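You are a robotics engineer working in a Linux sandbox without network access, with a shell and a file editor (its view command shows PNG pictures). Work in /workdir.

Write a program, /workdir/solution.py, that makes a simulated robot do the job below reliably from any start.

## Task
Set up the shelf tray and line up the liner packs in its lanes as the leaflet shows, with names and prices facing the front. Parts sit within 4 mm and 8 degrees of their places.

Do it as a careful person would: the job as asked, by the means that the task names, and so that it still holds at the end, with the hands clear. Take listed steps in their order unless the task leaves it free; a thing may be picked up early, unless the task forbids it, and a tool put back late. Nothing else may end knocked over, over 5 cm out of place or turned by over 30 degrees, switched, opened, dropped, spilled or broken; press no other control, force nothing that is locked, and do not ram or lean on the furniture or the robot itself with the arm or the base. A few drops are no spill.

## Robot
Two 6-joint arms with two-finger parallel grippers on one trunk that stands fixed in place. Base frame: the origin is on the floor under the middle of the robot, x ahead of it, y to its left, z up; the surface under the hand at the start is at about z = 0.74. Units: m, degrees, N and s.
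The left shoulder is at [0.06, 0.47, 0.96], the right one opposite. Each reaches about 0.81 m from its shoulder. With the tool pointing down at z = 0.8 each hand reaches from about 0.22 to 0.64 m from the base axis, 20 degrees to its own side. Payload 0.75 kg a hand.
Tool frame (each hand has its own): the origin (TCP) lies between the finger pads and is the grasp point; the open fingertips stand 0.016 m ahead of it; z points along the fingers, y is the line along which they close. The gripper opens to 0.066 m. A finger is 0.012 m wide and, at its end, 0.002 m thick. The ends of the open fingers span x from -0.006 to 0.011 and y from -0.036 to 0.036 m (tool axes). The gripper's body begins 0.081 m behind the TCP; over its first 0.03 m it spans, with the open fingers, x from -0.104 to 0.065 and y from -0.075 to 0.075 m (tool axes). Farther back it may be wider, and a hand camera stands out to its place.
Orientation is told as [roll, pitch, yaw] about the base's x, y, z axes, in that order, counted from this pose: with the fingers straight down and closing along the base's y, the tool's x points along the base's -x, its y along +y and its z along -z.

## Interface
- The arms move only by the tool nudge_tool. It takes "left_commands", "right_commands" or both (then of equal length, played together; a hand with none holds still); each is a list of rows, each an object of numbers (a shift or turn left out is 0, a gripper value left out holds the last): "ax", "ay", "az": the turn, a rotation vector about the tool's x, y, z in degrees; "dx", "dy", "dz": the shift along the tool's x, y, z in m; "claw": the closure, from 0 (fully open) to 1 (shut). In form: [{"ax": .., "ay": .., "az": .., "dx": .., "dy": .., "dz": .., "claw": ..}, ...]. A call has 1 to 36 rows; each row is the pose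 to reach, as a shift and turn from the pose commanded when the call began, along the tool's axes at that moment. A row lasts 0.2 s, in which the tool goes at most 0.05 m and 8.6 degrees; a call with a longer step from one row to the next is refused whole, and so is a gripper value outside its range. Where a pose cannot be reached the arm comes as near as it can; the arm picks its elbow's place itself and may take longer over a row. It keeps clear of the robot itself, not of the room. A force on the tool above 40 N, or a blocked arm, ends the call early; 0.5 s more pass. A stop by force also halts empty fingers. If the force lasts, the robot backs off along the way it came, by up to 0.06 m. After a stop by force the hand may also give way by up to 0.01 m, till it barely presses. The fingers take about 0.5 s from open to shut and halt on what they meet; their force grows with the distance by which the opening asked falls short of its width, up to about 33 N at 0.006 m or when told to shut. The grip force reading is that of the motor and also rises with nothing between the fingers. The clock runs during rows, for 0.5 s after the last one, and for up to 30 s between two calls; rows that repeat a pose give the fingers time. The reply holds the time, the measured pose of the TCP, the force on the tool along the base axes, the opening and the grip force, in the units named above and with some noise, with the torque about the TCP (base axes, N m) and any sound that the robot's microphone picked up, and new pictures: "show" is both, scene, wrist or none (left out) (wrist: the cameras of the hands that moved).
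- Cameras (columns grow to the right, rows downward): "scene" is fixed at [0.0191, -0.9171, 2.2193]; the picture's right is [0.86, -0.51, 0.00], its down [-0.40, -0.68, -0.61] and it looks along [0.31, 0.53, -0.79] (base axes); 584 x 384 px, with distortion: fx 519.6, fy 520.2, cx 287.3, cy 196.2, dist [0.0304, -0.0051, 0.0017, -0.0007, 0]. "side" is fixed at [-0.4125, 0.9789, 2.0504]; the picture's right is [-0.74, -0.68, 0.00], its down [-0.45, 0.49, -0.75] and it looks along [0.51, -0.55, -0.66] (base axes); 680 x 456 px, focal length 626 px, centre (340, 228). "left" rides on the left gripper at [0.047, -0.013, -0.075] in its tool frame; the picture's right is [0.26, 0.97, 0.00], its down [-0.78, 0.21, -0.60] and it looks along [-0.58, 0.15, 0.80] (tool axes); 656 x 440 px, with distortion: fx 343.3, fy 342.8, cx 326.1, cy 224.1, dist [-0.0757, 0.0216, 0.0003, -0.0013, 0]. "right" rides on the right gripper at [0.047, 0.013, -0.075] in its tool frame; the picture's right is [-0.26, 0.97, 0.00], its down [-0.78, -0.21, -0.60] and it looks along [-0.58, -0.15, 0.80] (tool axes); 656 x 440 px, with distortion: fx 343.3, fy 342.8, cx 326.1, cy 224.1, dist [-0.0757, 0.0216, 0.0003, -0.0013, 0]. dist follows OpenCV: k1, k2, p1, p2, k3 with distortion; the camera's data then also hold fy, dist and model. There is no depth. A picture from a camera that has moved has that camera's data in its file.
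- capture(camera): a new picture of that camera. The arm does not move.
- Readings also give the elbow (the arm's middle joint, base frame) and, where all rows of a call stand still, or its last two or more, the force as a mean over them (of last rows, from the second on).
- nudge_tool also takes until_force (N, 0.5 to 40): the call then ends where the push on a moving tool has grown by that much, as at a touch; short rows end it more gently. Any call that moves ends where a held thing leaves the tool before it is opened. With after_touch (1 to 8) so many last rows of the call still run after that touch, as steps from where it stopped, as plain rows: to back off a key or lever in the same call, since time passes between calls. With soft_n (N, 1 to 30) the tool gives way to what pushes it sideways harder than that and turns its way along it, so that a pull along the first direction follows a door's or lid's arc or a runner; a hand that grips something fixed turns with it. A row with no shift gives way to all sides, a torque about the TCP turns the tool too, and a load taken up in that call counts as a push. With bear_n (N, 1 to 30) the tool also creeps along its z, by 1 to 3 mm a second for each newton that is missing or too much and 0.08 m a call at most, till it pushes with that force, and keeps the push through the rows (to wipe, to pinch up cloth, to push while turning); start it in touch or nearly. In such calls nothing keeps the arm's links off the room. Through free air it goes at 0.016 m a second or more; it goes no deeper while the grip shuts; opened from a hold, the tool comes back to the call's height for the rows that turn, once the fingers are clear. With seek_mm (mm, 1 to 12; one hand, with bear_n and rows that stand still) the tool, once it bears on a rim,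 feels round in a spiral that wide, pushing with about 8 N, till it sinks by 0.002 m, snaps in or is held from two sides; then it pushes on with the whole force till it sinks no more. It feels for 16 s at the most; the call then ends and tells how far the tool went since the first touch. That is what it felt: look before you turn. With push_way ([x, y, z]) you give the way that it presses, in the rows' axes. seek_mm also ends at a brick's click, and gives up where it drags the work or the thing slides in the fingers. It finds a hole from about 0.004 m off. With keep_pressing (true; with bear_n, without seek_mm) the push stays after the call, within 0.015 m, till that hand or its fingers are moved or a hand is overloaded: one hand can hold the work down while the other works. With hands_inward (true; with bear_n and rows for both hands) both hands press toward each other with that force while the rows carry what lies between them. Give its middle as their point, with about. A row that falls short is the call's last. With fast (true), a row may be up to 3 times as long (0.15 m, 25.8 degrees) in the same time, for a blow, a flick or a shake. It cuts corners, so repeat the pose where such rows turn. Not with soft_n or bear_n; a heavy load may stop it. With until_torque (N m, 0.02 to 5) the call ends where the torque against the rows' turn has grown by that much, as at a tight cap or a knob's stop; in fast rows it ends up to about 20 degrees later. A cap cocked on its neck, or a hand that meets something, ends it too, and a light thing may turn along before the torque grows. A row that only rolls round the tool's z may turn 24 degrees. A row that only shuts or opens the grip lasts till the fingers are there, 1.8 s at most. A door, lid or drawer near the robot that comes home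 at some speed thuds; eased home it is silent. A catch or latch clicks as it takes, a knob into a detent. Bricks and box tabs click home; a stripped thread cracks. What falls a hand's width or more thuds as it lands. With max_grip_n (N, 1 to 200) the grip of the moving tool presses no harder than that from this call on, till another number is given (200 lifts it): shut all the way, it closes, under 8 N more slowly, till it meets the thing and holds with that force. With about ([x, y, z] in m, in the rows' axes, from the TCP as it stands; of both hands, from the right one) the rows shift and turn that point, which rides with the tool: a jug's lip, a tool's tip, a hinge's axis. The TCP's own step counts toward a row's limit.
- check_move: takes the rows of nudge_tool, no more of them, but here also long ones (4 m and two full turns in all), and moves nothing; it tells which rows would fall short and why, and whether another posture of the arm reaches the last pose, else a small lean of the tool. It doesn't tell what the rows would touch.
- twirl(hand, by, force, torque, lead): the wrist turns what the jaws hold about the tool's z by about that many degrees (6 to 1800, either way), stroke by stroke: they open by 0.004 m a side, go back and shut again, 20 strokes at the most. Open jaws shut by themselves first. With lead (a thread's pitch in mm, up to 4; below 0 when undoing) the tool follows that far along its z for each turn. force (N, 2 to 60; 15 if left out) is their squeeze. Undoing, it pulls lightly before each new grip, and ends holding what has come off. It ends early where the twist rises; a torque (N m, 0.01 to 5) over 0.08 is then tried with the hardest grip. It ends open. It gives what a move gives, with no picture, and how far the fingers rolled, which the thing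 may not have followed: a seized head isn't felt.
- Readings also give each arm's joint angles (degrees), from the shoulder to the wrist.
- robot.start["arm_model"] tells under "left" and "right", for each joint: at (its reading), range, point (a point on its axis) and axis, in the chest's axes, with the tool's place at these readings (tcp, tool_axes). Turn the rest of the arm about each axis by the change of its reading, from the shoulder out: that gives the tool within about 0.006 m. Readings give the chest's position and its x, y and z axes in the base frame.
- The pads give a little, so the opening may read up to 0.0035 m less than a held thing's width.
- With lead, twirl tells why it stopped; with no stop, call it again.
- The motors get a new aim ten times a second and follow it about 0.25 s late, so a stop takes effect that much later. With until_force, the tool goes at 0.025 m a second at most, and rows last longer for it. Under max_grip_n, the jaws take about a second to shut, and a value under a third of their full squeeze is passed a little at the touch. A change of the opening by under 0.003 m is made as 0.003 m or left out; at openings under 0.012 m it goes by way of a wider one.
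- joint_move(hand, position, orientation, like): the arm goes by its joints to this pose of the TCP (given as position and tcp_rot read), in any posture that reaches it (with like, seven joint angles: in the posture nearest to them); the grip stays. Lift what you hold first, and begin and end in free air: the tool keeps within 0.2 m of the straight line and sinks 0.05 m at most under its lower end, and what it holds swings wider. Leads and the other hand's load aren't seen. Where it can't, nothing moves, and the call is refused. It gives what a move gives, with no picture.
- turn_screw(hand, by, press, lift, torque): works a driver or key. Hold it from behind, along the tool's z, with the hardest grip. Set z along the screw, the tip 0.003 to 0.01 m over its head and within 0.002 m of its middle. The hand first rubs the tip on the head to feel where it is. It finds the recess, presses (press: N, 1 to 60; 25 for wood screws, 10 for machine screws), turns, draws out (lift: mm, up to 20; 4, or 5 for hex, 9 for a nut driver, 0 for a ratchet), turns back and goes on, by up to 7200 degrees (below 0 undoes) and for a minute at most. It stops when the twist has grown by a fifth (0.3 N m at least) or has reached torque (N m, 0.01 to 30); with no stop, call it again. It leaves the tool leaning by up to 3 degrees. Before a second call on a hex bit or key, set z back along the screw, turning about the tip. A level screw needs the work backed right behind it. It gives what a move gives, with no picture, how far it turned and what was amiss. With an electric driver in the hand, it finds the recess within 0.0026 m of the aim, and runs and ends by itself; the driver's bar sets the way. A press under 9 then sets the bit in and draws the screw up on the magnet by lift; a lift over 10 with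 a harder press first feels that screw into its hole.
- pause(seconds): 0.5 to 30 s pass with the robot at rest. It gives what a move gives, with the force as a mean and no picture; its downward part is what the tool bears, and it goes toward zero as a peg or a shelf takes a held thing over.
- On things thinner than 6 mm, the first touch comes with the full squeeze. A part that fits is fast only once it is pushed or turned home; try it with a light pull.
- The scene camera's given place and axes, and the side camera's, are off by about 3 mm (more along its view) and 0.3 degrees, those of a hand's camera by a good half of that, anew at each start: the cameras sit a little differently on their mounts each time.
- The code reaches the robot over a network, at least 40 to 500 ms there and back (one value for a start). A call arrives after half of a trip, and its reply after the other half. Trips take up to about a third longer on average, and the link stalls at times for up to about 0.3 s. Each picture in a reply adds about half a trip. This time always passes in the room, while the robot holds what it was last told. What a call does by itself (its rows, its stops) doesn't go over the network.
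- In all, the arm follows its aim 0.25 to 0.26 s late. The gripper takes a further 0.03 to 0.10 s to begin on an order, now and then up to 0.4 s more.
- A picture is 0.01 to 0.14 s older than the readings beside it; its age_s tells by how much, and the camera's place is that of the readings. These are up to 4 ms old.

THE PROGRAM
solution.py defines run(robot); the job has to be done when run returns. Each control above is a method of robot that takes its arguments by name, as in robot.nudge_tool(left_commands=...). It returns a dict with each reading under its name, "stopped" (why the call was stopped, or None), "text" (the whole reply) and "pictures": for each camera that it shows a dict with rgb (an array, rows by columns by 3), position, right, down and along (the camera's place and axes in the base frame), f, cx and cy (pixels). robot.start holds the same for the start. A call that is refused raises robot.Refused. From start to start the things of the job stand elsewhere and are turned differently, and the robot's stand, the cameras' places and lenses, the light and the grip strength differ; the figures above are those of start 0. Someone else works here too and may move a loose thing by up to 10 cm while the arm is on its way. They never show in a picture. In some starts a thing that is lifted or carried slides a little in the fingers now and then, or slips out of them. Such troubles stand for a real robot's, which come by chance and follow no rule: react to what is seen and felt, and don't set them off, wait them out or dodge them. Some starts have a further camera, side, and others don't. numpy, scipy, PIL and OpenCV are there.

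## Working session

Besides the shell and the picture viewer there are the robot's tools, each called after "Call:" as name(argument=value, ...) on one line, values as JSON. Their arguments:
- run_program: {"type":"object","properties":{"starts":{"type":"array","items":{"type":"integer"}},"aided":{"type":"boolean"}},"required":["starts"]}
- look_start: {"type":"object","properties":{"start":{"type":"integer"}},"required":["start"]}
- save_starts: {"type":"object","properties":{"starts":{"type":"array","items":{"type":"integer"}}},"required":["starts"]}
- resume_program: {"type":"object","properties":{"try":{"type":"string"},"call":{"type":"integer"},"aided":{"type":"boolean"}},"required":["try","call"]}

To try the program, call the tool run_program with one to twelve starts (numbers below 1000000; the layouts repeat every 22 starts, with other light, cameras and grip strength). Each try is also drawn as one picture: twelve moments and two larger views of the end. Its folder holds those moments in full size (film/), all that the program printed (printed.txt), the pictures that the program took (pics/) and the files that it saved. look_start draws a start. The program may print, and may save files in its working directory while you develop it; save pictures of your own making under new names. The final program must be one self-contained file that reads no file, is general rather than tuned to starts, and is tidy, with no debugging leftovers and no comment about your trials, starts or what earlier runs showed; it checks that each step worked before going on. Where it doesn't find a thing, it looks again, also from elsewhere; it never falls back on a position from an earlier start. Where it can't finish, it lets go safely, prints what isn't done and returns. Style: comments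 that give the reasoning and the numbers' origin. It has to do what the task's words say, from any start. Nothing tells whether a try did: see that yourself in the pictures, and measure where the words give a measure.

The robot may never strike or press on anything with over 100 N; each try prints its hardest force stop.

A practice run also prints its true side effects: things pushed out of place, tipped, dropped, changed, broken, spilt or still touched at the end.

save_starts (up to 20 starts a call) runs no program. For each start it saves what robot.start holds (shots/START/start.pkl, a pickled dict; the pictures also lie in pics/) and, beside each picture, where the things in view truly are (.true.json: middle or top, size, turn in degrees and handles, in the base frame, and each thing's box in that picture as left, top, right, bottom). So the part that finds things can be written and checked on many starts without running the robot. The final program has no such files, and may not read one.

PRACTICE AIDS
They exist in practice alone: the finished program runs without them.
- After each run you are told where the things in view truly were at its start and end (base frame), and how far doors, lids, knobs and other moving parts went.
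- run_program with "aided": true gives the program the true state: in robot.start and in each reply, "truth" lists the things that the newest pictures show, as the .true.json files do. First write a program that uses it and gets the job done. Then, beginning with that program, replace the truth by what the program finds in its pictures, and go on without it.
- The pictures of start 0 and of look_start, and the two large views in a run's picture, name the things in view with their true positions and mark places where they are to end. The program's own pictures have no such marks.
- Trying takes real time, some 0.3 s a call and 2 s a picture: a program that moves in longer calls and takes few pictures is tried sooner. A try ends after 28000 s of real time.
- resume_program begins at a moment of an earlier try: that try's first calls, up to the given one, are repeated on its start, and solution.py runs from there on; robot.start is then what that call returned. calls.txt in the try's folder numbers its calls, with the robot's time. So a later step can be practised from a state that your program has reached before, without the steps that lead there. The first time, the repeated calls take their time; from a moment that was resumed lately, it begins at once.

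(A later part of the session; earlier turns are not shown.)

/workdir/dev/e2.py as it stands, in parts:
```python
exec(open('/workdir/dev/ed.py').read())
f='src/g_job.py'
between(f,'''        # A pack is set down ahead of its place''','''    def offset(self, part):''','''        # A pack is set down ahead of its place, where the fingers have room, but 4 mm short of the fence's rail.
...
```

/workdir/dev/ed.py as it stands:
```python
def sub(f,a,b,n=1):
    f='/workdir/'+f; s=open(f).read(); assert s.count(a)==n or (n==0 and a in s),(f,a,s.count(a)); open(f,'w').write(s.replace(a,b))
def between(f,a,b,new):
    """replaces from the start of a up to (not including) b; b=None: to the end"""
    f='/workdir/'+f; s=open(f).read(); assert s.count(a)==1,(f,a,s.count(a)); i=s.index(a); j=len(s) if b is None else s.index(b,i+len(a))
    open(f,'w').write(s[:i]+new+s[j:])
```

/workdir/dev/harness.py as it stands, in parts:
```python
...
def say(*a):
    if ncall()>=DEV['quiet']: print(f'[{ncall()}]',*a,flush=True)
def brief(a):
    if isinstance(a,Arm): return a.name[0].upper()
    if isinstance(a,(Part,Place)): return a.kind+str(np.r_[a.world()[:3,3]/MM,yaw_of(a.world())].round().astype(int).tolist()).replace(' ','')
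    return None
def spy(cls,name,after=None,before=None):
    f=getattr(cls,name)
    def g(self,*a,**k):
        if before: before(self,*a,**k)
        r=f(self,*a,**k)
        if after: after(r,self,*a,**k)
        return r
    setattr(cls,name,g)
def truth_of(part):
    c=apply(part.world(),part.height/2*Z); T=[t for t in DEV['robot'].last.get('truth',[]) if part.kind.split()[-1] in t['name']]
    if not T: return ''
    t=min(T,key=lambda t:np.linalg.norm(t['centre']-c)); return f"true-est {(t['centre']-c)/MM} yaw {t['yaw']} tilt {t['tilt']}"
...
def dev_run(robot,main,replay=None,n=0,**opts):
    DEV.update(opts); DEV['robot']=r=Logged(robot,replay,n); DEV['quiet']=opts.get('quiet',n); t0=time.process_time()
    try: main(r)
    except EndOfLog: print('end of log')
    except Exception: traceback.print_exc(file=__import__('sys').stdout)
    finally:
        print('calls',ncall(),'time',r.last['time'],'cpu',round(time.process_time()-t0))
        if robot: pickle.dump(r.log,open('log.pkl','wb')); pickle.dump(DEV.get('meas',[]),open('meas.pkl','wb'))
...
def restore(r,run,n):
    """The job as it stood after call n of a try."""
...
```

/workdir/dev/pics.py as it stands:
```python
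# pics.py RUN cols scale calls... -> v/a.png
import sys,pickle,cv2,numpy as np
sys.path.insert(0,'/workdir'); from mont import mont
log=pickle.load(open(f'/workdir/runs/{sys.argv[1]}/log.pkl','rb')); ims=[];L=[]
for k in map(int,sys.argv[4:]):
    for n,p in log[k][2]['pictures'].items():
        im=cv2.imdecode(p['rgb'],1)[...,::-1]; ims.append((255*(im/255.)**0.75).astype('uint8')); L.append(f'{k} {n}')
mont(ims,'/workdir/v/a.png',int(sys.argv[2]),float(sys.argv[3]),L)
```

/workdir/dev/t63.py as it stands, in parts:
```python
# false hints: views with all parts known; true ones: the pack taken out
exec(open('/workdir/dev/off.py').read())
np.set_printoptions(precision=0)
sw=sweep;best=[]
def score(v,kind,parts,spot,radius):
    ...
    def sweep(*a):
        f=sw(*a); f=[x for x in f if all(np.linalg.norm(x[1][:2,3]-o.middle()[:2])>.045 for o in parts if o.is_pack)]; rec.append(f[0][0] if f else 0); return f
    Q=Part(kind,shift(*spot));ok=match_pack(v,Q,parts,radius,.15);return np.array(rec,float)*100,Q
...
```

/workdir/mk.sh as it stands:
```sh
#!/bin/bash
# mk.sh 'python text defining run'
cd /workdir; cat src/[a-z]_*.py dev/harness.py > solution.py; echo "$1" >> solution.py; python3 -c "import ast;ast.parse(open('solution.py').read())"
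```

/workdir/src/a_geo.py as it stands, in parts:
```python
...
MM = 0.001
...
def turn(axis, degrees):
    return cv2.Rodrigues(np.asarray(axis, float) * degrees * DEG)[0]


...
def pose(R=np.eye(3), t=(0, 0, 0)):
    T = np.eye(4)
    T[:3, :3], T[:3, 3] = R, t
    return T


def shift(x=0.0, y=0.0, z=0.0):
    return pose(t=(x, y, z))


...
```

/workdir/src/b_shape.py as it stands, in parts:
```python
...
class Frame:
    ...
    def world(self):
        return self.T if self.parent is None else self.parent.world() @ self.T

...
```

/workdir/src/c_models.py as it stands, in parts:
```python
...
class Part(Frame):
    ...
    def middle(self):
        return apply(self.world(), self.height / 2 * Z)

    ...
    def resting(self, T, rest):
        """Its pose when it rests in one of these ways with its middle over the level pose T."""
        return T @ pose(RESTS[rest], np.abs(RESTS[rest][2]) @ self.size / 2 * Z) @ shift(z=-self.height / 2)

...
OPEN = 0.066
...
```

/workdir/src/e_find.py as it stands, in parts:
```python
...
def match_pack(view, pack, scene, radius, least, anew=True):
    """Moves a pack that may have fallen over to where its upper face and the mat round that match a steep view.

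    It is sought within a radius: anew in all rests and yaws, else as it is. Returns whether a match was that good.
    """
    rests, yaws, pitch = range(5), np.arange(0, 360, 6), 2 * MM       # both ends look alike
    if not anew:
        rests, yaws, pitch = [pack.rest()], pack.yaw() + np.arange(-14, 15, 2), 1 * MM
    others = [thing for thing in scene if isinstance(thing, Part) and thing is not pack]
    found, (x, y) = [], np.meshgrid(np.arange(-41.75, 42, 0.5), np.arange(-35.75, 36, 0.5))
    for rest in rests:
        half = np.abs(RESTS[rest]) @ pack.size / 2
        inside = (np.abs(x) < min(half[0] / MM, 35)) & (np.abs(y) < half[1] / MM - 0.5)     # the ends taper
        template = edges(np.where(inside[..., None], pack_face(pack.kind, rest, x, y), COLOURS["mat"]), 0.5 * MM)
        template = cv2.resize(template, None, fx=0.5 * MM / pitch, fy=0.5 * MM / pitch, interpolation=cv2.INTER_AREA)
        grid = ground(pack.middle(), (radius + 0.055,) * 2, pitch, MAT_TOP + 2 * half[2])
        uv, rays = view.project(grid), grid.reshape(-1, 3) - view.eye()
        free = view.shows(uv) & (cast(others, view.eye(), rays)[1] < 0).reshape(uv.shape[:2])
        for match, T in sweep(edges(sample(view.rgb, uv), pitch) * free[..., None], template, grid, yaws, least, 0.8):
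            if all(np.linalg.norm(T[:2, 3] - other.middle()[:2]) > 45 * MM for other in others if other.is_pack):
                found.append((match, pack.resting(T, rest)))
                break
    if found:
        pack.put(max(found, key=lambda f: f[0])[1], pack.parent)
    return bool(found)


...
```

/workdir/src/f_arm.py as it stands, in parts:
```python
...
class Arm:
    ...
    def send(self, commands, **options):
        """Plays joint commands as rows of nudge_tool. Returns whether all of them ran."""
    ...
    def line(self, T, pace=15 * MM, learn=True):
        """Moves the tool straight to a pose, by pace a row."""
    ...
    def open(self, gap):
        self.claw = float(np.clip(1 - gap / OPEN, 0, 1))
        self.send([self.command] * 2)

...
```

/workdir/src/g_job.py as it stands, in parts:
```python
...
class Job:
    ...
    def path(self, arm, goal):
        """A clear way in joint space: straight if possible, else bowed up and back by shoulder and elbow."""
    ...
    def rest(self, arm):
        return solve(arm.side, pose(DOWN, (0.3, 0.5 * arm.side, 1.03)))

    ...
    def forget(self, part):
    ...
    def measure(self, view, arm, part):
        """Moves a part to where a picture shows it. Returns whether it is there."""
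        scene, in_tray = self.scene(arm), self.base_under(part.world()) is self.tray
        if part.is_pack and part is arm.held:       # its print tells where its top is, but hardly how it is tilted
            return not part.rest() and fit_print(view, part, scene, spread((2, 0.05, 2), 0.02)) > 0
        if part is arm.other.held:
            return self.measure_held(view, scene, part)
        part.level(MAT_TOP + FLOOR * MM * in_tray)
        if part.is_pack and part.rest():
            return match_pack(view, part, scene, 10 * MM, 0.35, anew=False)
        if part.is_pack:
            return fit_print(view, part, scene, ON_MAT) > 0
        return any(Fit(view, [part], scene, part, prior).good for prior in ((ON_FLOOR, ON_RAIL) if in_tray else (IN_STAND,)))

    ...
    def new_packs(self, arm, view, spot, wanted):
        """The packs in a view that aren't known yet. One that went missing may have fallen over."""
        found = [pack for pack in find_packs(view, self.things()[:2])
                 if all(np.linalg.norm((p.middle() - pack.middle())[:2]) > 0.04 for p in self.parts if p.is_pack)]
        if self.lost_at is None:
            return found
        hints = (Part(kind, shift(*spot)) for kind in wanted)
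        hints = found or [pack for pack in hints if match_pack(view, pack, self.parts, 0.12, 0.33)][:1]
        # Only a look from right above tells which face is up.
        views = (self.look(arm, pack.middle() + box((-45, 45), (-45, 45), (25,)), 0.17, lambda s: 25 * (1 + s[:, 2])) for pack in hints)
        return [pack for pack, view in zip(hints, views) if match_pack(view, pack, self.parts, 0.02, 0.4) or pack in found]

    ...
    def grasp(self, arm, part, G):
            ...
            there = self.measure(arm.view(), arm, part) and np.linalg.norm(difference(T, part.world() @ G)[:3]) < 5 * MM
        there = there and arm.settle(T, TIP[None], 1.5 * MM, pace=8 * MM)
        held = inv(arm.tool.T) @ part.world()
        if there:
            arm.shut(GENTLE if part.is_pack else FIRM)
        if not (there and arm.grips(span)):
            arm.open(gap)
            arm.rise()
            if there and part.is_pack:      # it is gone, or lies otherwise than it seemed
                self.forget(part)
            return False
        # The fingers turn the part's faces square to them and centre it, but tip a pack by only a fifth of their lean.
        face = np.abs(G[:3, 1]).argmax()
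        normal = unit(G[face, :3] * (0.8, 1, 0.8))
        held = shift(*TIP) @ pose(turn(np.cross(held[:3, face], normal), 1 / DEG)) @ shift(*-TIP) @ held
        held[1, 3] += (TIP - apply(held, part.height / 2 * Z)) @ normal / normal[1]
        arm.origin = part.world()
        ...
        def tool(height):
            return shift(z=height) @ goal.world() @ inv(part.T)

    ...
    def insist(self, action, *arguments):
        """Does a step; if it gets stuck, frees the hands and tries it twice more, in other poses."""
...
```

```bash
cd /workdir; sed -i 's/rec.append(f\[0\]\[0\] if f else 0)/rec.append(f[0][0]*(a[1].std()\/.06)**W if f else 0)/; s/^sw=sweep/W=float(os.environ["W"]);sw=sweep/' dev/t63.py; W=1 python3 dev/t63.py | tail -22 | cut -c1-60
```

```text
281 [59. 68. 62. 49. 46.] 1 [511. 233. 774.] [([0.515, 0.229
283 [62. 62. 48. 50. 44.] 0 [515. 232. 778.] [([0.515, 0.229
285 [64. 65. 58. 48. 39.] 0 [514. 237. 778.] [([0.515, 0.229
287 [53. 69. 60. 61. 42.] 1 [510. 234. 774.] [([0.515, 0.229
289 [37. 43. 52. 34. 43.] 4 [501. 230. 784.] [([0.515, 0.229
291 [45. 49. 55. 37. 45.] 4 [503. 231. 784.] [([0.515, 0.229
308 plai 4 4 [33. 40. 44. 45. 55.]   |  310 plai 4 4 [29. 32
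334 plai 1 1 [52. 79. 49. 58. 44.]   |  336 plai 1 1 [39. 47
363 plai 5 4 [31. 34. 38. 43. 55.]   |  365 plai 5 4 [37. 37
387 plai 2 4 [35. 51. 89. 39. 66.]   |  389 plai 2 4 [36. 42
412 plai 4 4 [34. 36. 41. 41. 54.]   |  414 plai 4 4 [38. 29
438 plai 3 3 [50. 75. 48. 84. 45.]   |  440 plai 3 3 [37. 65
463 plai 5 4 [33. 39. 47. 41. 62.]   |  465 plai 5 4 [37. 36
498 plai 0 0 [70. 48. 39. 42. 39.]   |  500 plai 0 0 [60. 62
523 rose 4 4 [31. 34. 33. 24. 31.]   |  525 rose 4 0 [33. 27
549 rose 1 1 [40. 61. 33. 29. 26.]   |  551 rose 1 1 [33. 41
578 rose 5 4 [21. 26. 27. 23. 35.]   |  580 rose 5 0 [34. 27
604 rose 2 2 [31. 37. 69. 21. 31.]   |  606 rose 2 2 [33. 29
631 rose 4 4 [22. 25. 27. 22. 33.]   |  633 rose 4 0 [34. 29
680 rose 3 3 [36. 49. 31. 60. 24.]   |  682 rose 3 3 [30. 33
705 rose 5 4 [22. 28. 33. 19. 37.]   |  707 rose 5 0 [35. 29
757 rose 0 0 [59. 48. 34. 19. 18.]   |  759 rose 0 0 [41. 35
```

```bash
cd /workdir; cat > /tmp/e7.py <<'E'
import sys; sys.path.insert(0,'/workdir/dev')
from ed import *
F='src/e_find.py';G='src/g_job.py'
sub(F,'found.append((match, pack.resting(T, rest)))','found.append((match * template.std() ** 0.5, pack.resting(T, rest)))    # a bare end fits part of any face')
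sub(G,'10 * MM, 0.35, anew=False','10 * MM, 0.3, anew=False')
sub(G,'0.12, 0.33)','0.12, 0.27)')
sub(G,'0.02, 0.4)','0.02, 0.33)')
sub(G,'if there and part.is_pack:      # it is gone','if part.rest() or there and part.is_pack:       # it is gone')
E
python3 /tmp/e7.py; cat > /tmp/m.py <<'E'
def main(r):
    job=restore(r,"022_start3",281)
    L=job.arms[0]; rng=np.random.default_rng(5)
    put0=Job.put; todo=[]
    def dropper(s,arm,part,goal):
        if todo and not part.rest():
            ax,a=todo.pop(); c=part.middle(); T=shift(*c)@pose(turn(part.world()[:3,ax],a))@shift(*-c)@arm.tool.T
            try: arm.line(T)
            except Stuck: say('cannot tilt')
            arm.open(OPEN); arm.send([arm.command]*4); say('DROPPED',ax,a); s.forget(part); return
        return put0(s,arm,part,goal)
    Job.put=dropper
    for place,drop in zip(job.places[4:12],[(0,-30),(0,30),(1,40),(0,25),(0,-30),(0,30),(1,-35),None]):
        if drop: todo.append(drop)
        job.insist(job.fill,place)
spy(Job,'new_packs',lambda r,s,*a: say('new packs',[(brief(p),p.rest(),truth_of(p)) for p in r]))
def run(robot): dev_run(robot,main,replay="022_start3",n=0,bad=1)
E
./mk.sh "$(cat /tmp/m.py)"
```

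```text
(no output)
```

Call:
resume_program(try="022_start3", call=281, aided=true)

```text
start 3: the program ran to its end; ended at 1134 s after 141 calls; force stops 0; side effects: none; picture: runs/024_start3/film.png
truly, at the start (base frame, m): lane divider middle [0.588, -0.16, 0.769], turned -90.0 degrees; lane divider middle [0.588, -0.21, 0.769], turned -90.0 degrees; lane divider middle [0.588, -0.26, 0.769], turned -90.0 degrees; tall back plate middle [0.588, -0.314, 0.783], turned 0.0 degrees; low front fence middle [0.588, -0.37, 0.767], turned 0.0 degrees; plain liner pack middle [0.658, 0.375, 0.778], turned -86.0 degrees; plain liner pack middle [0.658, 0.165, 0.778], turned -86.0 degrees; plain liner pack middle [0.553, 0.27, 0.778], turned -90.0 degrees; plain liner pack middle [0.448, 0.27, 0.778], turned -93.0 degrees; price ticket middle [0.418, -0.31, 0.766], turned -90.0 degrees; rose liner pack middle [0.658, 0.27, 0.778], turned -96.0 degrees; rose liner pack middle [0.553, 0.375, 0.778], turned -92.0 degrees; rose liner pack middle [0.552, 0.145, 0.778], turned 173.0 degrees; rose liner pack middle [0.448, 0.165, 0.778], turned -96.0 degrees; price ticket middle [0.418, -0.2, 0.766], turned -90.0 degrees; shelf tray middle [0.55, 0.0, 0.757], turned -90.0 degrees
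truly, at the end (base frame, m): lane divider middle [0.438, 0.088, 0.775], turned -90.0 degrees; lane divider middle [0.438, -0.001, 0.775], turned -90.0 degrees; lane divider middle [0.437, -0.088, 0.775], turned -90.0 degrees; tall back plate middle [0.569, 0.001, 0.789], turned 90.0 degrees; low front fence middle [0.588, -0.37, 0.767], turned 0.0 degrees; plain liner pack middle [0.895, 0.411, 0.765], turned -94.0 degrees; plain liner pack middle [0.468, 0.044, 0.784], turned -89.0 degrees; plain liner pack middle [0.526, 0.044, 0.784], turned -90.0 degrees; plain liner pack middle [0.311, 0.297, 0.769], turned -108.0 degrees; price ticket middle [0.418, -0.31, 0.766], turned -90.0 degrees; rose liner pack middle [0.658, 0.27, 0.778], turned -96.0 degrees; rose liner pack middle [0.553, 0.375, 0.778], turned -92.0 degrees; rose liner pack middle [0.552, 0.145, 0.778], turned 172.0 degrees; rose liner pack middle [0.448, 0.165, 0.778], turned -96.0 degrees; price ticket middle [0.418, -0.2, 0.766], turned -90.0 degrees; shelf tray middle [0.43, 0.0, 0.757], turned -90.0 degrees
74,72]', 1, 'true-est [-3.  -3.  -4.5] yaw -108.0 tilt 180')]
[303] survey -> 15 missing []
[303] grasp L plain pack[553,273,749,-90] tip [ 0.  0. 39.] tilt 24 lean -0 cam 0.4
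[313]  put at [85.  44.2  5.5] tip [-0.4 -0.  37.9] tilt 24 lean -0 cam 0.4
[329]   released plain pack[515,48,753,-90] true-est [ 0.4 -4.1  1. ] yaw -90.0 tilt 0
[329] grasp L plain pack[515,48,753,-90] tip [ 0.  0. 50.] tilt 30 lean -0 cam 0.5
[344]   released plain pack[526,48,753,-89] true-est [-0.  -4.1  1.2] yaw -90.0 tilt 0
[344] DONE plain pack [-0.   0.4 -0.8 -0.  -0.1  0.5] TRUE [ 0.2 -1.   1. ] yaw -90.0 tilt 0 t 922.9
[344] grasp L plain pack[659,379,748,-86] tip [ 0.   0.  32.4] tilt 0 lean 15 cam 0.0
[358] DROPPED 0 30
[358] FORGET plain pack[676,381,834,-86] held
[360] new packs []
[362] new packs []
[366] new packs []
[368] new packs []
[370] new packs []
[372] new packs []
[376] new packs []
[380] new packs [('plain pack[364,282,748,-108]', 0, 'true-est [-52.7  15.1  -8. ] yaw -108.0 tilt 180')]
[380] survey -> 15 missing []
[380] grasp L plain pack[659,168,747,-85] tip [ 0.   0.  32.4] tilt 24 lean -14 cam 0.4
[391]  put at [25.8 44.2  5.5] tip [-0.2 -0.  34.1] tilt 24 lean -11 cam 0.4
[406]   released plain pack[456,47,753,-89] true-est [ 0.7 -3.6  1.1] yaw -88.0 tilt 0
[406] grasp L plain pack[456,47,753,-89] tip [ 0.  0. 50.] tilt 12 lean -0 cam 0.2
[422]   released plain pack[468,48,753,-89] true-est [ 0.3 -4.1  1.3] yaw -89.0 tilt 0
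[422] DONE plain pack [ 0.1  1.  -0.7 -0.  -0.2  0.5] TRUE [0.2 0.2 1. ] yaw -89.0 tilt 0 t 1133.0
[422] FREE HANDS after Stuck('the plain pack is out of reach')
[422] FREE HANDS after Stuck('the plain pack is out of reach')
[422] FREE HANDS after Stuck('the plain pack is out of reach')
Traceback (most recent call last):
  File "solution.py", line 1924, in dev_run
    try: main(r)
         ~~~~^^^
  File "solution.py", line 1998, in main
    job.insist(job.fill,place)
    ~~~~~~~~~~^^^^^^^^^^^^^^^^
  File "solution.py", line 1781, in insist
    raise trouble
  File "solution.py", line 1777, in insist
    return action(*arguments)
  File "solution.py", line 1896, in g
    r=f(self,*a,**k)
  File "solution.py", line 1896, in g
    r=f(self,*a,**k)
  File "solution.py", line 1796, in fill
    self.carry(*self.next_leg(place))
                ~~~~~~~~~~~~~^^^^^^^
  File "solution.py", line 1536, in next_leg
    raise Stuck(f"the {place.kind} is out of reach")
<run_path>.Stuck: the plain pack is out of reach
calls 422 time 1133.0 cpu 65
```

```bash
cd /workdir; head -12 runs/024_start3/printed.txt | cut -c1-170; python3 dev/pics.py 024_start3 3 0.66 297 299 301 303 378 380
```

```text
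[281] grasp L plain pack[446,273,749,-93] tip [ 0.  0. 39.] tilt 24 lean -0 cam 0.4
[295] DROPPED 0 -30
[295] FORGET plain pack[433,275,834,-94] held
[299] new packs []
[303] new packs [('plain pack[342,291,774,72]', 1, 'true-est [-3.  -3.  -4.5] yaw -108.0 tilt 180')]
[303] survey -> 15 missing []
[303] grasp L plain pack[553,273,749,-90] tip [ 0.  0. 39.] tilt 24 lean -0 cam 0.4
[313]  put at [85.  44.2  5.5] tip [-0.4 -0.  37.9] tilt 24 lean -0 cam 0.4
[329]   released plain pack[515,48,753,-90] true-est [ 0.4 -4.1  1. ] yaw -90.0 tilt 0
[329] grasp L plain pack[515,48,753,-90] tip [ 0.  0. 50.] tilt 30 lean -0 cam 0.5
[344]   released plain pack[526,48,753,-89] true-est [-0.  -4.1  1.2] yaw -90.0 tilt 0
[344] DONE plain pack [-0.   0.4 -0.8 -0.  -0.1  0.5] TRUE [ 0.2 -1.   1. ] yaw -90.0 tilt 0 t 922.9
```

View /workdir/v/a.png

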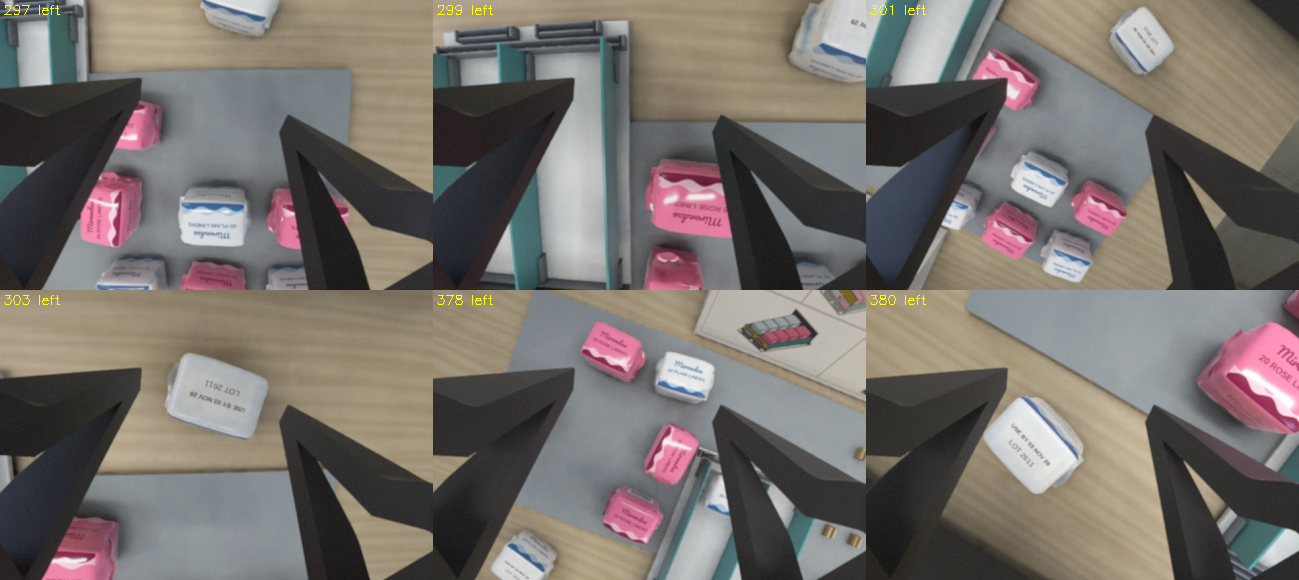

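```bash
cd /workdir; wc -l src/*.py; cat src/a_geo.py src/b_shape.py src/c_models.py
```

```text
   69 src/a_geo.py
  125 src/b_shape.py
  168 src/c_models.py
  284 src/d_fit.py
  163 src/e_find.py
  276 src/f_arm.py
  763 src/g_job.py
 1848 total
import copy
import itertools

import cv2
import numpy as np
from scipy.optimize import least_squares
from scipy.spatial import ConvexHull
from scipy.spatial.transform import Rotation

# ---------------------------------------------------------------- poses (4 x 4 matrices, m)

MM = 0.001
DEG = np.pi / 180
X, Y, Z = np.eye(3)
DOWN = np.diag([-1.0, 1.0, -1.0])       # the tool's axes at roll, pitch and yaw 0


def turn(axis, degrees):
    return cv2.Rodrigues(np.asarray(axis, float) * degrees * DEG)[0]


def rotvec(R):
    return Rotation.from_matrix(R).as_rotvec()


def pose(R=np.eye(3), t=(0, 0, 0)):
    T = np.eye(4)
    T[:3, :3], T[:3, 3] = R, t
    return T


def shift(x=0.0, y=0.0, z=0.0):
    return pose(t=(x, y, z))


def flat(x, y, z, yaw=0.0):
    return pose(turn(Z, yaw), (x, y, z))


def inv(T):
    return pose(T[:3, :3].T, -T[:3, :3].T @ T[:3, 3])


def apply(T, points):
    return np.asarray(points) @ T[:3, :3].T + T[:3, 3]


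def step(x):
    """The pose for a shift x[:3] and a turn x[3:] (m, rad)."""
    return pose(turn(x[3:], 1 / DEG), x[:3])


def difference(A, B):
    """Shift and turn from A to B, in A's axes."""
    D = inv(A) @ B
    return np.r_[D[:3, 3], rotvec(D[:3, :3])]


def yaw_of(T):
    return np.arctan2(T[1, 0], T[0, 0]) / DEG


def unit(v):
    return v / np.linalg.norm(v, axis=-1, keepdims=True)


def spread(shift_mm, turn_deg):
    """The covariance of a pose from its standard deviations, each one number or one per axis."""
    return np.diag(np.r_[np.ones(3) * shift_mm * MM, np.ones(3) * turn_deg * DEG] ** 2 + 1e-14)


# ---------------------------------------------------------------- shapes

# Colours as the hands' cameras show them. Only ratios are used, so light and colour cast drop out.
COLOURS = {
    "white": (185, 195, 205), "shade": (115, 122, 132), "rail": (68, 75, 85), "mat": (105, 115, 130),
    "rim": (105, 85, 55), "table": (150, 132, 100), "leaflet": (160, 160, 150), "robot": (28, 28, 30),
    "teal": (32, 70, 78), "yellow": (90, 78, 30), "rose": (120, 58, 82), "black": (33, 37, 45),
    "plain": (142, 146, 152), "film": (150, 150, 150),
}
COLOUR_NAMES = list(COLOURS)
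LOG_COLOURS = np.log(np.array(list(COLOURS.values()), float) + 10)


def contrast(own, behind):
    """The change of log colour across an outline; zero where it doesn't show reliably."""
    change = LOG_COLOURS[COLOUR_NAMES.index(behind)] - LOG_COLOURS[COLOUR_NAMES.index(own)]
    if own in ("rim", "shade", "film"):                         # side faces and packs: their look varies
        return 0 * change
    if behind == "film" and own not in ("teal", "yellow", "black"):
        return 0 * change
    if own in ("rail", "mat"):                                  # lit bevels are as grey as the mat
        return change * (behind in {"rail": ["white"], "mat": ["rim", "table"]}[own])
    if {own, behind} & {"teal", "yellow", "rose"}:              # glossy: light or dark by the angle, but of one hue
        change = change - change.mean()
    return change * (np.linalg.norm(change) > 0.3)


CONTRAST = np.array([[contrast(own, behind) for behind in COLOURS] for own in COLOURS])


def box(x, y, z):
    """Corners of a box from its ranges in mm."""
    return np.array(list(itertools.product(x, y, z)), float) * MM


class Shape:
    """Convex solids, each given by its corners and a colour name."""

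    def __init__(self, solids, spacing=8 * MM):
        planes, edges = [], []
        for k, (points, _) in enumerate(solids):
            hull = ConvexHull(points)
            planes.append(np.unique(np.round(hull.equations, 7) + 0.0, axis=0))
            for i, neighbours in enumerate(hull.neighbors):
                for corner, j in enumerate(neighbours):
                    n1, n2 = hull.equations[[i, j], :3]
                    if j > i and n1 @ n2 < 1 - 1e-8:
                        a, b = points[np.delete(hull.simplices[i], corner)]
                        edges.append((a, b, n1, n2, k))
        most = max(map(len, planes))
        self.planes = np.array([np.resize(p, (most, 4)) for p in planes], np.float32)
        self.low = np.array([p.min(0) for p, _ in solids], np.float32)
        self.high = np.array([p.max(0) for p, _ in solids], np.float32)
        self.colour = np.array([COLOUR_NAMES.index(c) for _, c in solids])
        self.a, self.b, self.n1, self.n2, self.solid = map(np.array, zip(*edges))
        self.corners = np.concatenate([p for p, _ in solids])
        self.samples = np.concatenate([np.linspace(a, b, int(np.linalg.norm(b - a) / spacing) + 2)
                                       for a, b in zip(self.a, self.b)])
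        self.middle = (self.low.min(0) + self.high.max(0)) / 2
        self.half = self.high.max(0) - self.middle

    def cast(self, origin, rays):
        """Distance along each ray to the first solid hit, and that solid's colour."""
        origin, rays = origin.astype(np.float32), rays.astype(np.float32) + 1e-12
        distance, colour = np.full(len(rays), np.inf), np.full(len(rays), -1)
        near, far = 0, np.inf
        for i in range(3):
            t0 = (self.low[:, i] - origin[i]) / rays[:, i, None]
            t1 = (self.high[:, i] - origin[i]) / rays[:, i, None]
            near, far = np.maximum(near, np.minimum(t0, t1)), np.minimum(far, np.maximum(t0, t1))
        r, k = np.nonzero(near <= far)
        slope = (self.planes[k, :, :3] @ rays[r, :, None])[..., 0] + 1e-12
        t = -(self.planes[..., :3] @ origin + self.planes[..., 3])[k] / slope
        enter = np.where(slope < 0, t, -np.inf).max(1, initial=-np.inf)
        hit = np.nonzero((enter < np.where(slope > 0, t, np.inf).min(1, initial=np.inf)) & (enter > 0))[0]
        hit = hit[np.argsort(-enter[hit])]
        distance[r[hit]], colour[r[hit]] = enter[hit], self.colour[k[hit]]
        return distance, colour

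    def clearance(self, points, enough):
        """A lower bound on the points' distance from the shape (negative inside), up to enough."""
        points = points[(np.abs(points - self.middle) < self.half + enough).all(1)]
        heights = points @ self.planes[..., :3].transpose(0, 2, 1) + self.planes[:, None, :, 3]
        return heights.max(2).min(initial=enough)


class Frame:
    """A pose T in its parent frame, with a shape if it is a thing."""

    def __init__(self, T, parent=None, shape=None):
        self.T, self.parent, self.shape = T, parent, shape

    def world(self):
        return self.T if self.parent is None else self.parent.world() @ self.T

    def within(self, other):
        return self is other or (self.parent is not None and self.parent.within(other))

    def put(self, T, parent=None):
        """Sets the pose in the base frame, and the frame that it rides with from here on."""
        self.T, self.parent = T if parent is None else inv(parent.world()) @ T, parent


def cast(things, origin, rays):
    """Distance along each ray to the first thing hit, and the colour there."""
    distance, colour = np.full(len(rays), np.inf), np.full(len(rays), -1)
    for thing in things:
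        T = thing.world()
        d, c = thing.shape.cast(apply(inv(T), origin), rays @ T[:3, :3])
        nearer = d < distance
        distance[nearer], colour[nearer] = d[nearer], c[nearer]
    return distance, colour


def clearance(movers, things, enough=0.02):
    """The least distance between two groups of things, up to enough."""
    for thing in things:
        to_thing = inv(thing.world())
        for mover in movers:
            T, a, b = to_thing @ mover.world(), mover.shape, thing.shape
            if (np.abs(apply(T, a.middle) - b.middle) < b.half + np.abs(T[:3, :3]) @ a.half + enough).all():
                enough = min(b.clearance(apply(T, a.samples), enough), a.clearance(apply(inv(T), b.corners), enough))
    return enough


# ---------------------------------------------------------------- the kit (mm, measured in close-up pictures)

MAT_TOP = 0.748                 # m; the mat is 8 mm thick and lies on the table
FLOOR, RAIL_TOP = 5.5, 17.6     # above the tray's underside
BACK_X, FENCE_X, TICKET_X = 137.9, -122.0, -136.8       # the cross slots, from the tray's middle
LANE = 88.4                     # from divider to divider
PACK_X = (97.0, 37.8, -21.4, -80.6)                     # four packs spread evenly over a lane, as drawn
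KINDS = {                       # length, thickness, height, colour
    "back plate": (192, 3, 70, "black"), "divider": (245, 3, 42, "teal"), "fence": (192, 3, 38, "yellow"),
    "plain ticket": (56, 3, 36, "plain"), "rose ticket": (56, 3, 36, "rose"),
    "plain pack": (73, 51, 59, "film"), "rose pack": (73, 51, 59, "film"),
}


def part_shape(kind, standing):
    """A part's solids; on the mat, the blocks of its stand and their shade hide a plate's lowest 10 mm."""
    length, thickness, height, colour = KINDS[kind]
    x, y = np.array([-0.5, 0.5]) * length, np.array([-0.5, 0.5]) * thickness
    solids = [(box(x, y, (0, height)), colour)]
    if colour == "black":       # its glossy top edge shows light or dark, so the outline is put halfway across it
        solids = [(np.r_[box(x, y, (0, height - 5)), box(x, (0,), (height,))], colour)]
    if colour == "plain":       # only its top edge and its printed face are lighter than the mat
        solids = [(box(x, y, (0, height)), "shade"), (box(x * 1.001, y * 1.01, (height, height + 0.1)), "white"),
                  (box(x * 1.001, (y[0] - 0.1, y[0]), (0, height - 0.1)), colour)]
    if standing and colour != "film":
        solids.append((box(x * 1.005, y * 1.2, (0, 10)), "film"))
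    return Shape(solids)


SHAPES = {(kind, standing): part_shape(kind, standing) for kind in KINDS for standing in (False, True)}


# The ways in which a pack can rest: upright, on its back, on its front, upside down and on either end.
RESTS = [turn(X, 0), turn(X, -90), turn(X, 90), turn(X, 180), turn(Y, 90), turn(Y, -90)]


class Part(Frame):
    """A plate, ticket or pack. Origin: the middle of its underside; x runs along it; any print faces -y."""

    def __init__(self, kind, T, standing=True):
        super().__init__(T, None, SHAPES[kind, standing])
        self.kind, self.is_pack = kind, kind.endswith("pack")
        self.length, self.thickness, self.height = self.size = np.array(KINDS[kind][:3]) * MM

    def ends(self):
        """The ends of its underside, in its parent's frame."""
        return apply(self.T, box((-0.5, 0.5), (0,), (0,)) * self.length / MM)

    def middle(self):
        return apply(self.world(), self.height / 2 * Z)

    def rest(self):
        """Which of the RESTS it is nearest to."""
        return int(np.argmax([R[2] @ self.world()[2, :3] for R in RESTS]))

    def resting(self, T, rest):
        """Its pose when it rests in one of these ways with its middle over the level pose T."""
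        return T @ pose(RESTS[rest], np.abs(RESTS[rest][2]) @ self.size / 2 * Z) @ shift(z=-self.height / 2)

    def yaw(self):
        return yaw_of(self.world()[:3, :3] @ RESTS[self.rest()].T)

    def level(self, z):
        """Sets it squarely on ground at that height, so that the errors of one fit after another don't add up."""
        self.put(self.resting(flat(*self.middle()[:2], z, self.yaw()), self.rest()), self.parent)

    def span(self, G):
        """Its size between the fingers of a tool at G."""
        return self.size[np.abs(G[:3, 1]).argmax()]


def tray_shape():
    def rail(x, y, bevel, bevel_height):
        inner = [(a + bevel, b - bevel) for a, b in (sorted(x), sorted(y))]
        return np.r_[box(x, y, (FLOOR, RAIL_TOP - bevel_height)), box(*inner, (RAIL_TOP,))], "rail"

    def slot_floor(x, y):
        return box(x, y, (FLOOR, FLOOR + 0.5)), "rail"

    solids = [(box((-145.7, 145.3), (-102, 102), (FLOOR - 0.1, FLOOR)), "white"),
              (box((-145.68, 145.28), (-101.98, 101.98), (0, FLOOR - 0.2)), "shade")]
    for x, y, half in ((BACK_X, 0, 97.5), (FENCE_X, 0, 97.5), (TICKET_X, LANE / 2, 29.3), (TICKET_X, -LANE / 2, 29.3)):
        solids.append(slot_floor((x - 4, x + (10 if y else 4)), (y - half, y + half)))
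        for s in (-1, 1):
            solids.append(rail((x + 2 * s, x + 5.85 * s), (y - half, y + half), 1.6, 2.5))
            solids.append(rail((x - 5.9, x + 5.9), (y + half * s, y + (half + 3.85) * s), 1.6, 2.5))
    for y, x in itertools.product((-LANE, 0, LANE), ((-116, -84.7), (100.5, 132))):
        solids.append(slot_floor(x, (y - 2, y + 2)))
        solids += [rail(x, (y + 1.8 * s, y + 4.75 * s), 1.3, 3.2) for s in (-1, 1)]
    return Shape(solids)


def mat_shape():
    """The mat, the table round it and the leaflet that leans behind it; origin in the middle of its top."""
    return Shape([(box((-169.7, 169.7), (-430, 430), (-0.1, 0)), "mat"),
                  (box((-169.68, 169.68), (-429.98, 429.98), (-8, -0.2)), "rim"),
                  (box((169.7, 182), (-430, 430), (-8, -7)), "shade"),
                  (box((-340, 300), (-900, 600), (-40, -8)), "table"),
                  (np.r_[box((178, 183), (-205, 205), (-8,)), box((258, 263), (-205, 205), (265,))], "leaflet")], 1.0)


PRINTS = {                      # the film, the light wave, the dark wave and lettering
    "plain pack": ((205, 220, 235), (125, 170, 215), (25, 75, 150)),
    "rose pack": ((230, 100, 150), (232, 175, 205), (125, 25, 65)),
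}


def pack_face(kind, rest, x, y):
    """The colours of the face that is up in one of the RESTS, at places (mm) from its middle."""
    film, light, dark = np.array(PRINTS[kind], float)
    rgb, label, ink = np.ones(x.shape + (3,)) * film, COLOURS["white"], (0, 0, 0)
    if rest < 2:        # top and front have the same print: the name, a line of text and two waves
        y = y * (1, 51 / 59)[rest]
        rgb[y < -13.3 - 1.8 * np.cos((x + 7.2) * 2 * np.pi / 23.7)] = light
        rgb[y < -18.4 + 1.8 * np.cos((x + 2.5) * 2 * np.pi / 23.7)] = dark
        patches = [(18.4, 8.8, 2.5, dark, 0.47), (25.1, -0.8, 1.9, dark, 0.4)]
    elif rest == 2:     # the back: a label with a bar code, small print and a heading
        patches = [(21.5, 13.5, 12.5, label, 1), (17, 12.3, 7.8, ink, 0.5), (29, -8.5, 6.5, dark, 0.15), (27.5, -22.5, 2.3, dark, 0.45)]
    elif rest == 3:     # the underside: a label with two lines
        patches = [(26, 0, 13, label, 1), (22, 4.5, 1.8, ink, 0.3), (13.7, -6.3, 1.8, ink, 0.2)]
    else:               # an end: the seam
        patches = [(6, 0, 26, light, 0.6)]
    for half_width, middle, half_height, colour, cover in patches:
        inside = (np.abs(x) < half_width) & (np.abs(y - middle) < half_height)
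        rgb[inside] += cover * (colour - rgb[inside])
    return rgb


def pack_print(kind, blur, pitch):
    """Points on a pack's domed top and their colours."""
    x, y = np.meshgrid(np.arange(-36, 36.1, 0.5), np.arange(-28, 28.1, 0.5))
    rgb, n = cv2.GaussianBlur(pack_face(kind, 0, x, y), (0, 0), 2 * blur), round(2 * pitch)
    x, y, rgb = (a[12:97:n, 12:133:n] for a in (x, y, rgb))     # 6 mm clear of the rounded edges
    off_centre = 1.0 if kind == "plain pack" else 1.7
    return np.dstack([x + off_centre, y, 63 - 3.0 * (x / 36) ** 2 - 3.7 * (y / 25) ** 2]) * MM, rgb


def tint(kind, rgb):
    """How strongly pixels have the hue of a pack's print, whatever the light: blue over red, or red over green."""
    more, less = (2, 0) if kind == "plain pack" else (0, 1)
    return np.log((rgb[..., more] + 10) / (rgb[..., less] + 10))


# ---------------------------------------------------------------- the hand (mm, tool axes)

def finger_shapes(side):
    """The wedge of a finger and its knuckle, from the pad's place (side: +1 or -1 along y)."""
    wedge = np.r_[box((-1.55, 8.4), (0, 1.8), (16,)),
                  np.array([(-20.75, 5.2, -38), (15.4, 5.2, -38), (19.1, 25.4, -38), (-10, 25.4, -38)]) * MM]
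    knuckle = [box((6, 25), (4, 28), (-64, -45)), np.r_[wedge[4:], box((-28, 16), (7, 32), (-81,))]]
    return [Shape([(p * (1, side, 1), "robot") for p in solids], spacing)
            for solids, spacing in (([wedge], 2 * MM), (knuckle, 8 * MM))]


FINGERS = {side: finger_shapes(side) for side in (-1, 1)}
TIP = np.array([3.4, 0, 16]) * MM       # between the ends of the fingers
OPEN = 0.066
# The body as the robot's description bounds it, the camera beside it, and the wrist behind both.
BODY = Shape([(box((-104, 65), (-75, 75), (-125, -81)), "robot"), (box((48, 68), (-35, 35), (-81, -76)), "robot"),
              (box((-50, 60), (-45, 45), (-230, -125)), "robot")], 12 * MM)
LINK = Shape([(box((-20, 320), (-45, 45), (-45, 45)), "robot")], 20 * MM)       # upper arm or forearm


def camera_mount(side):
    """The described place of a hand's camera (side: +1 left, -1 right)."""
    return pose(turn(Z, 165.15 * side) @ turn(Y, 36.62) @ turn(Z, -90), np.array([47.2, -12.45 * side, -75.45]) * MM)
```

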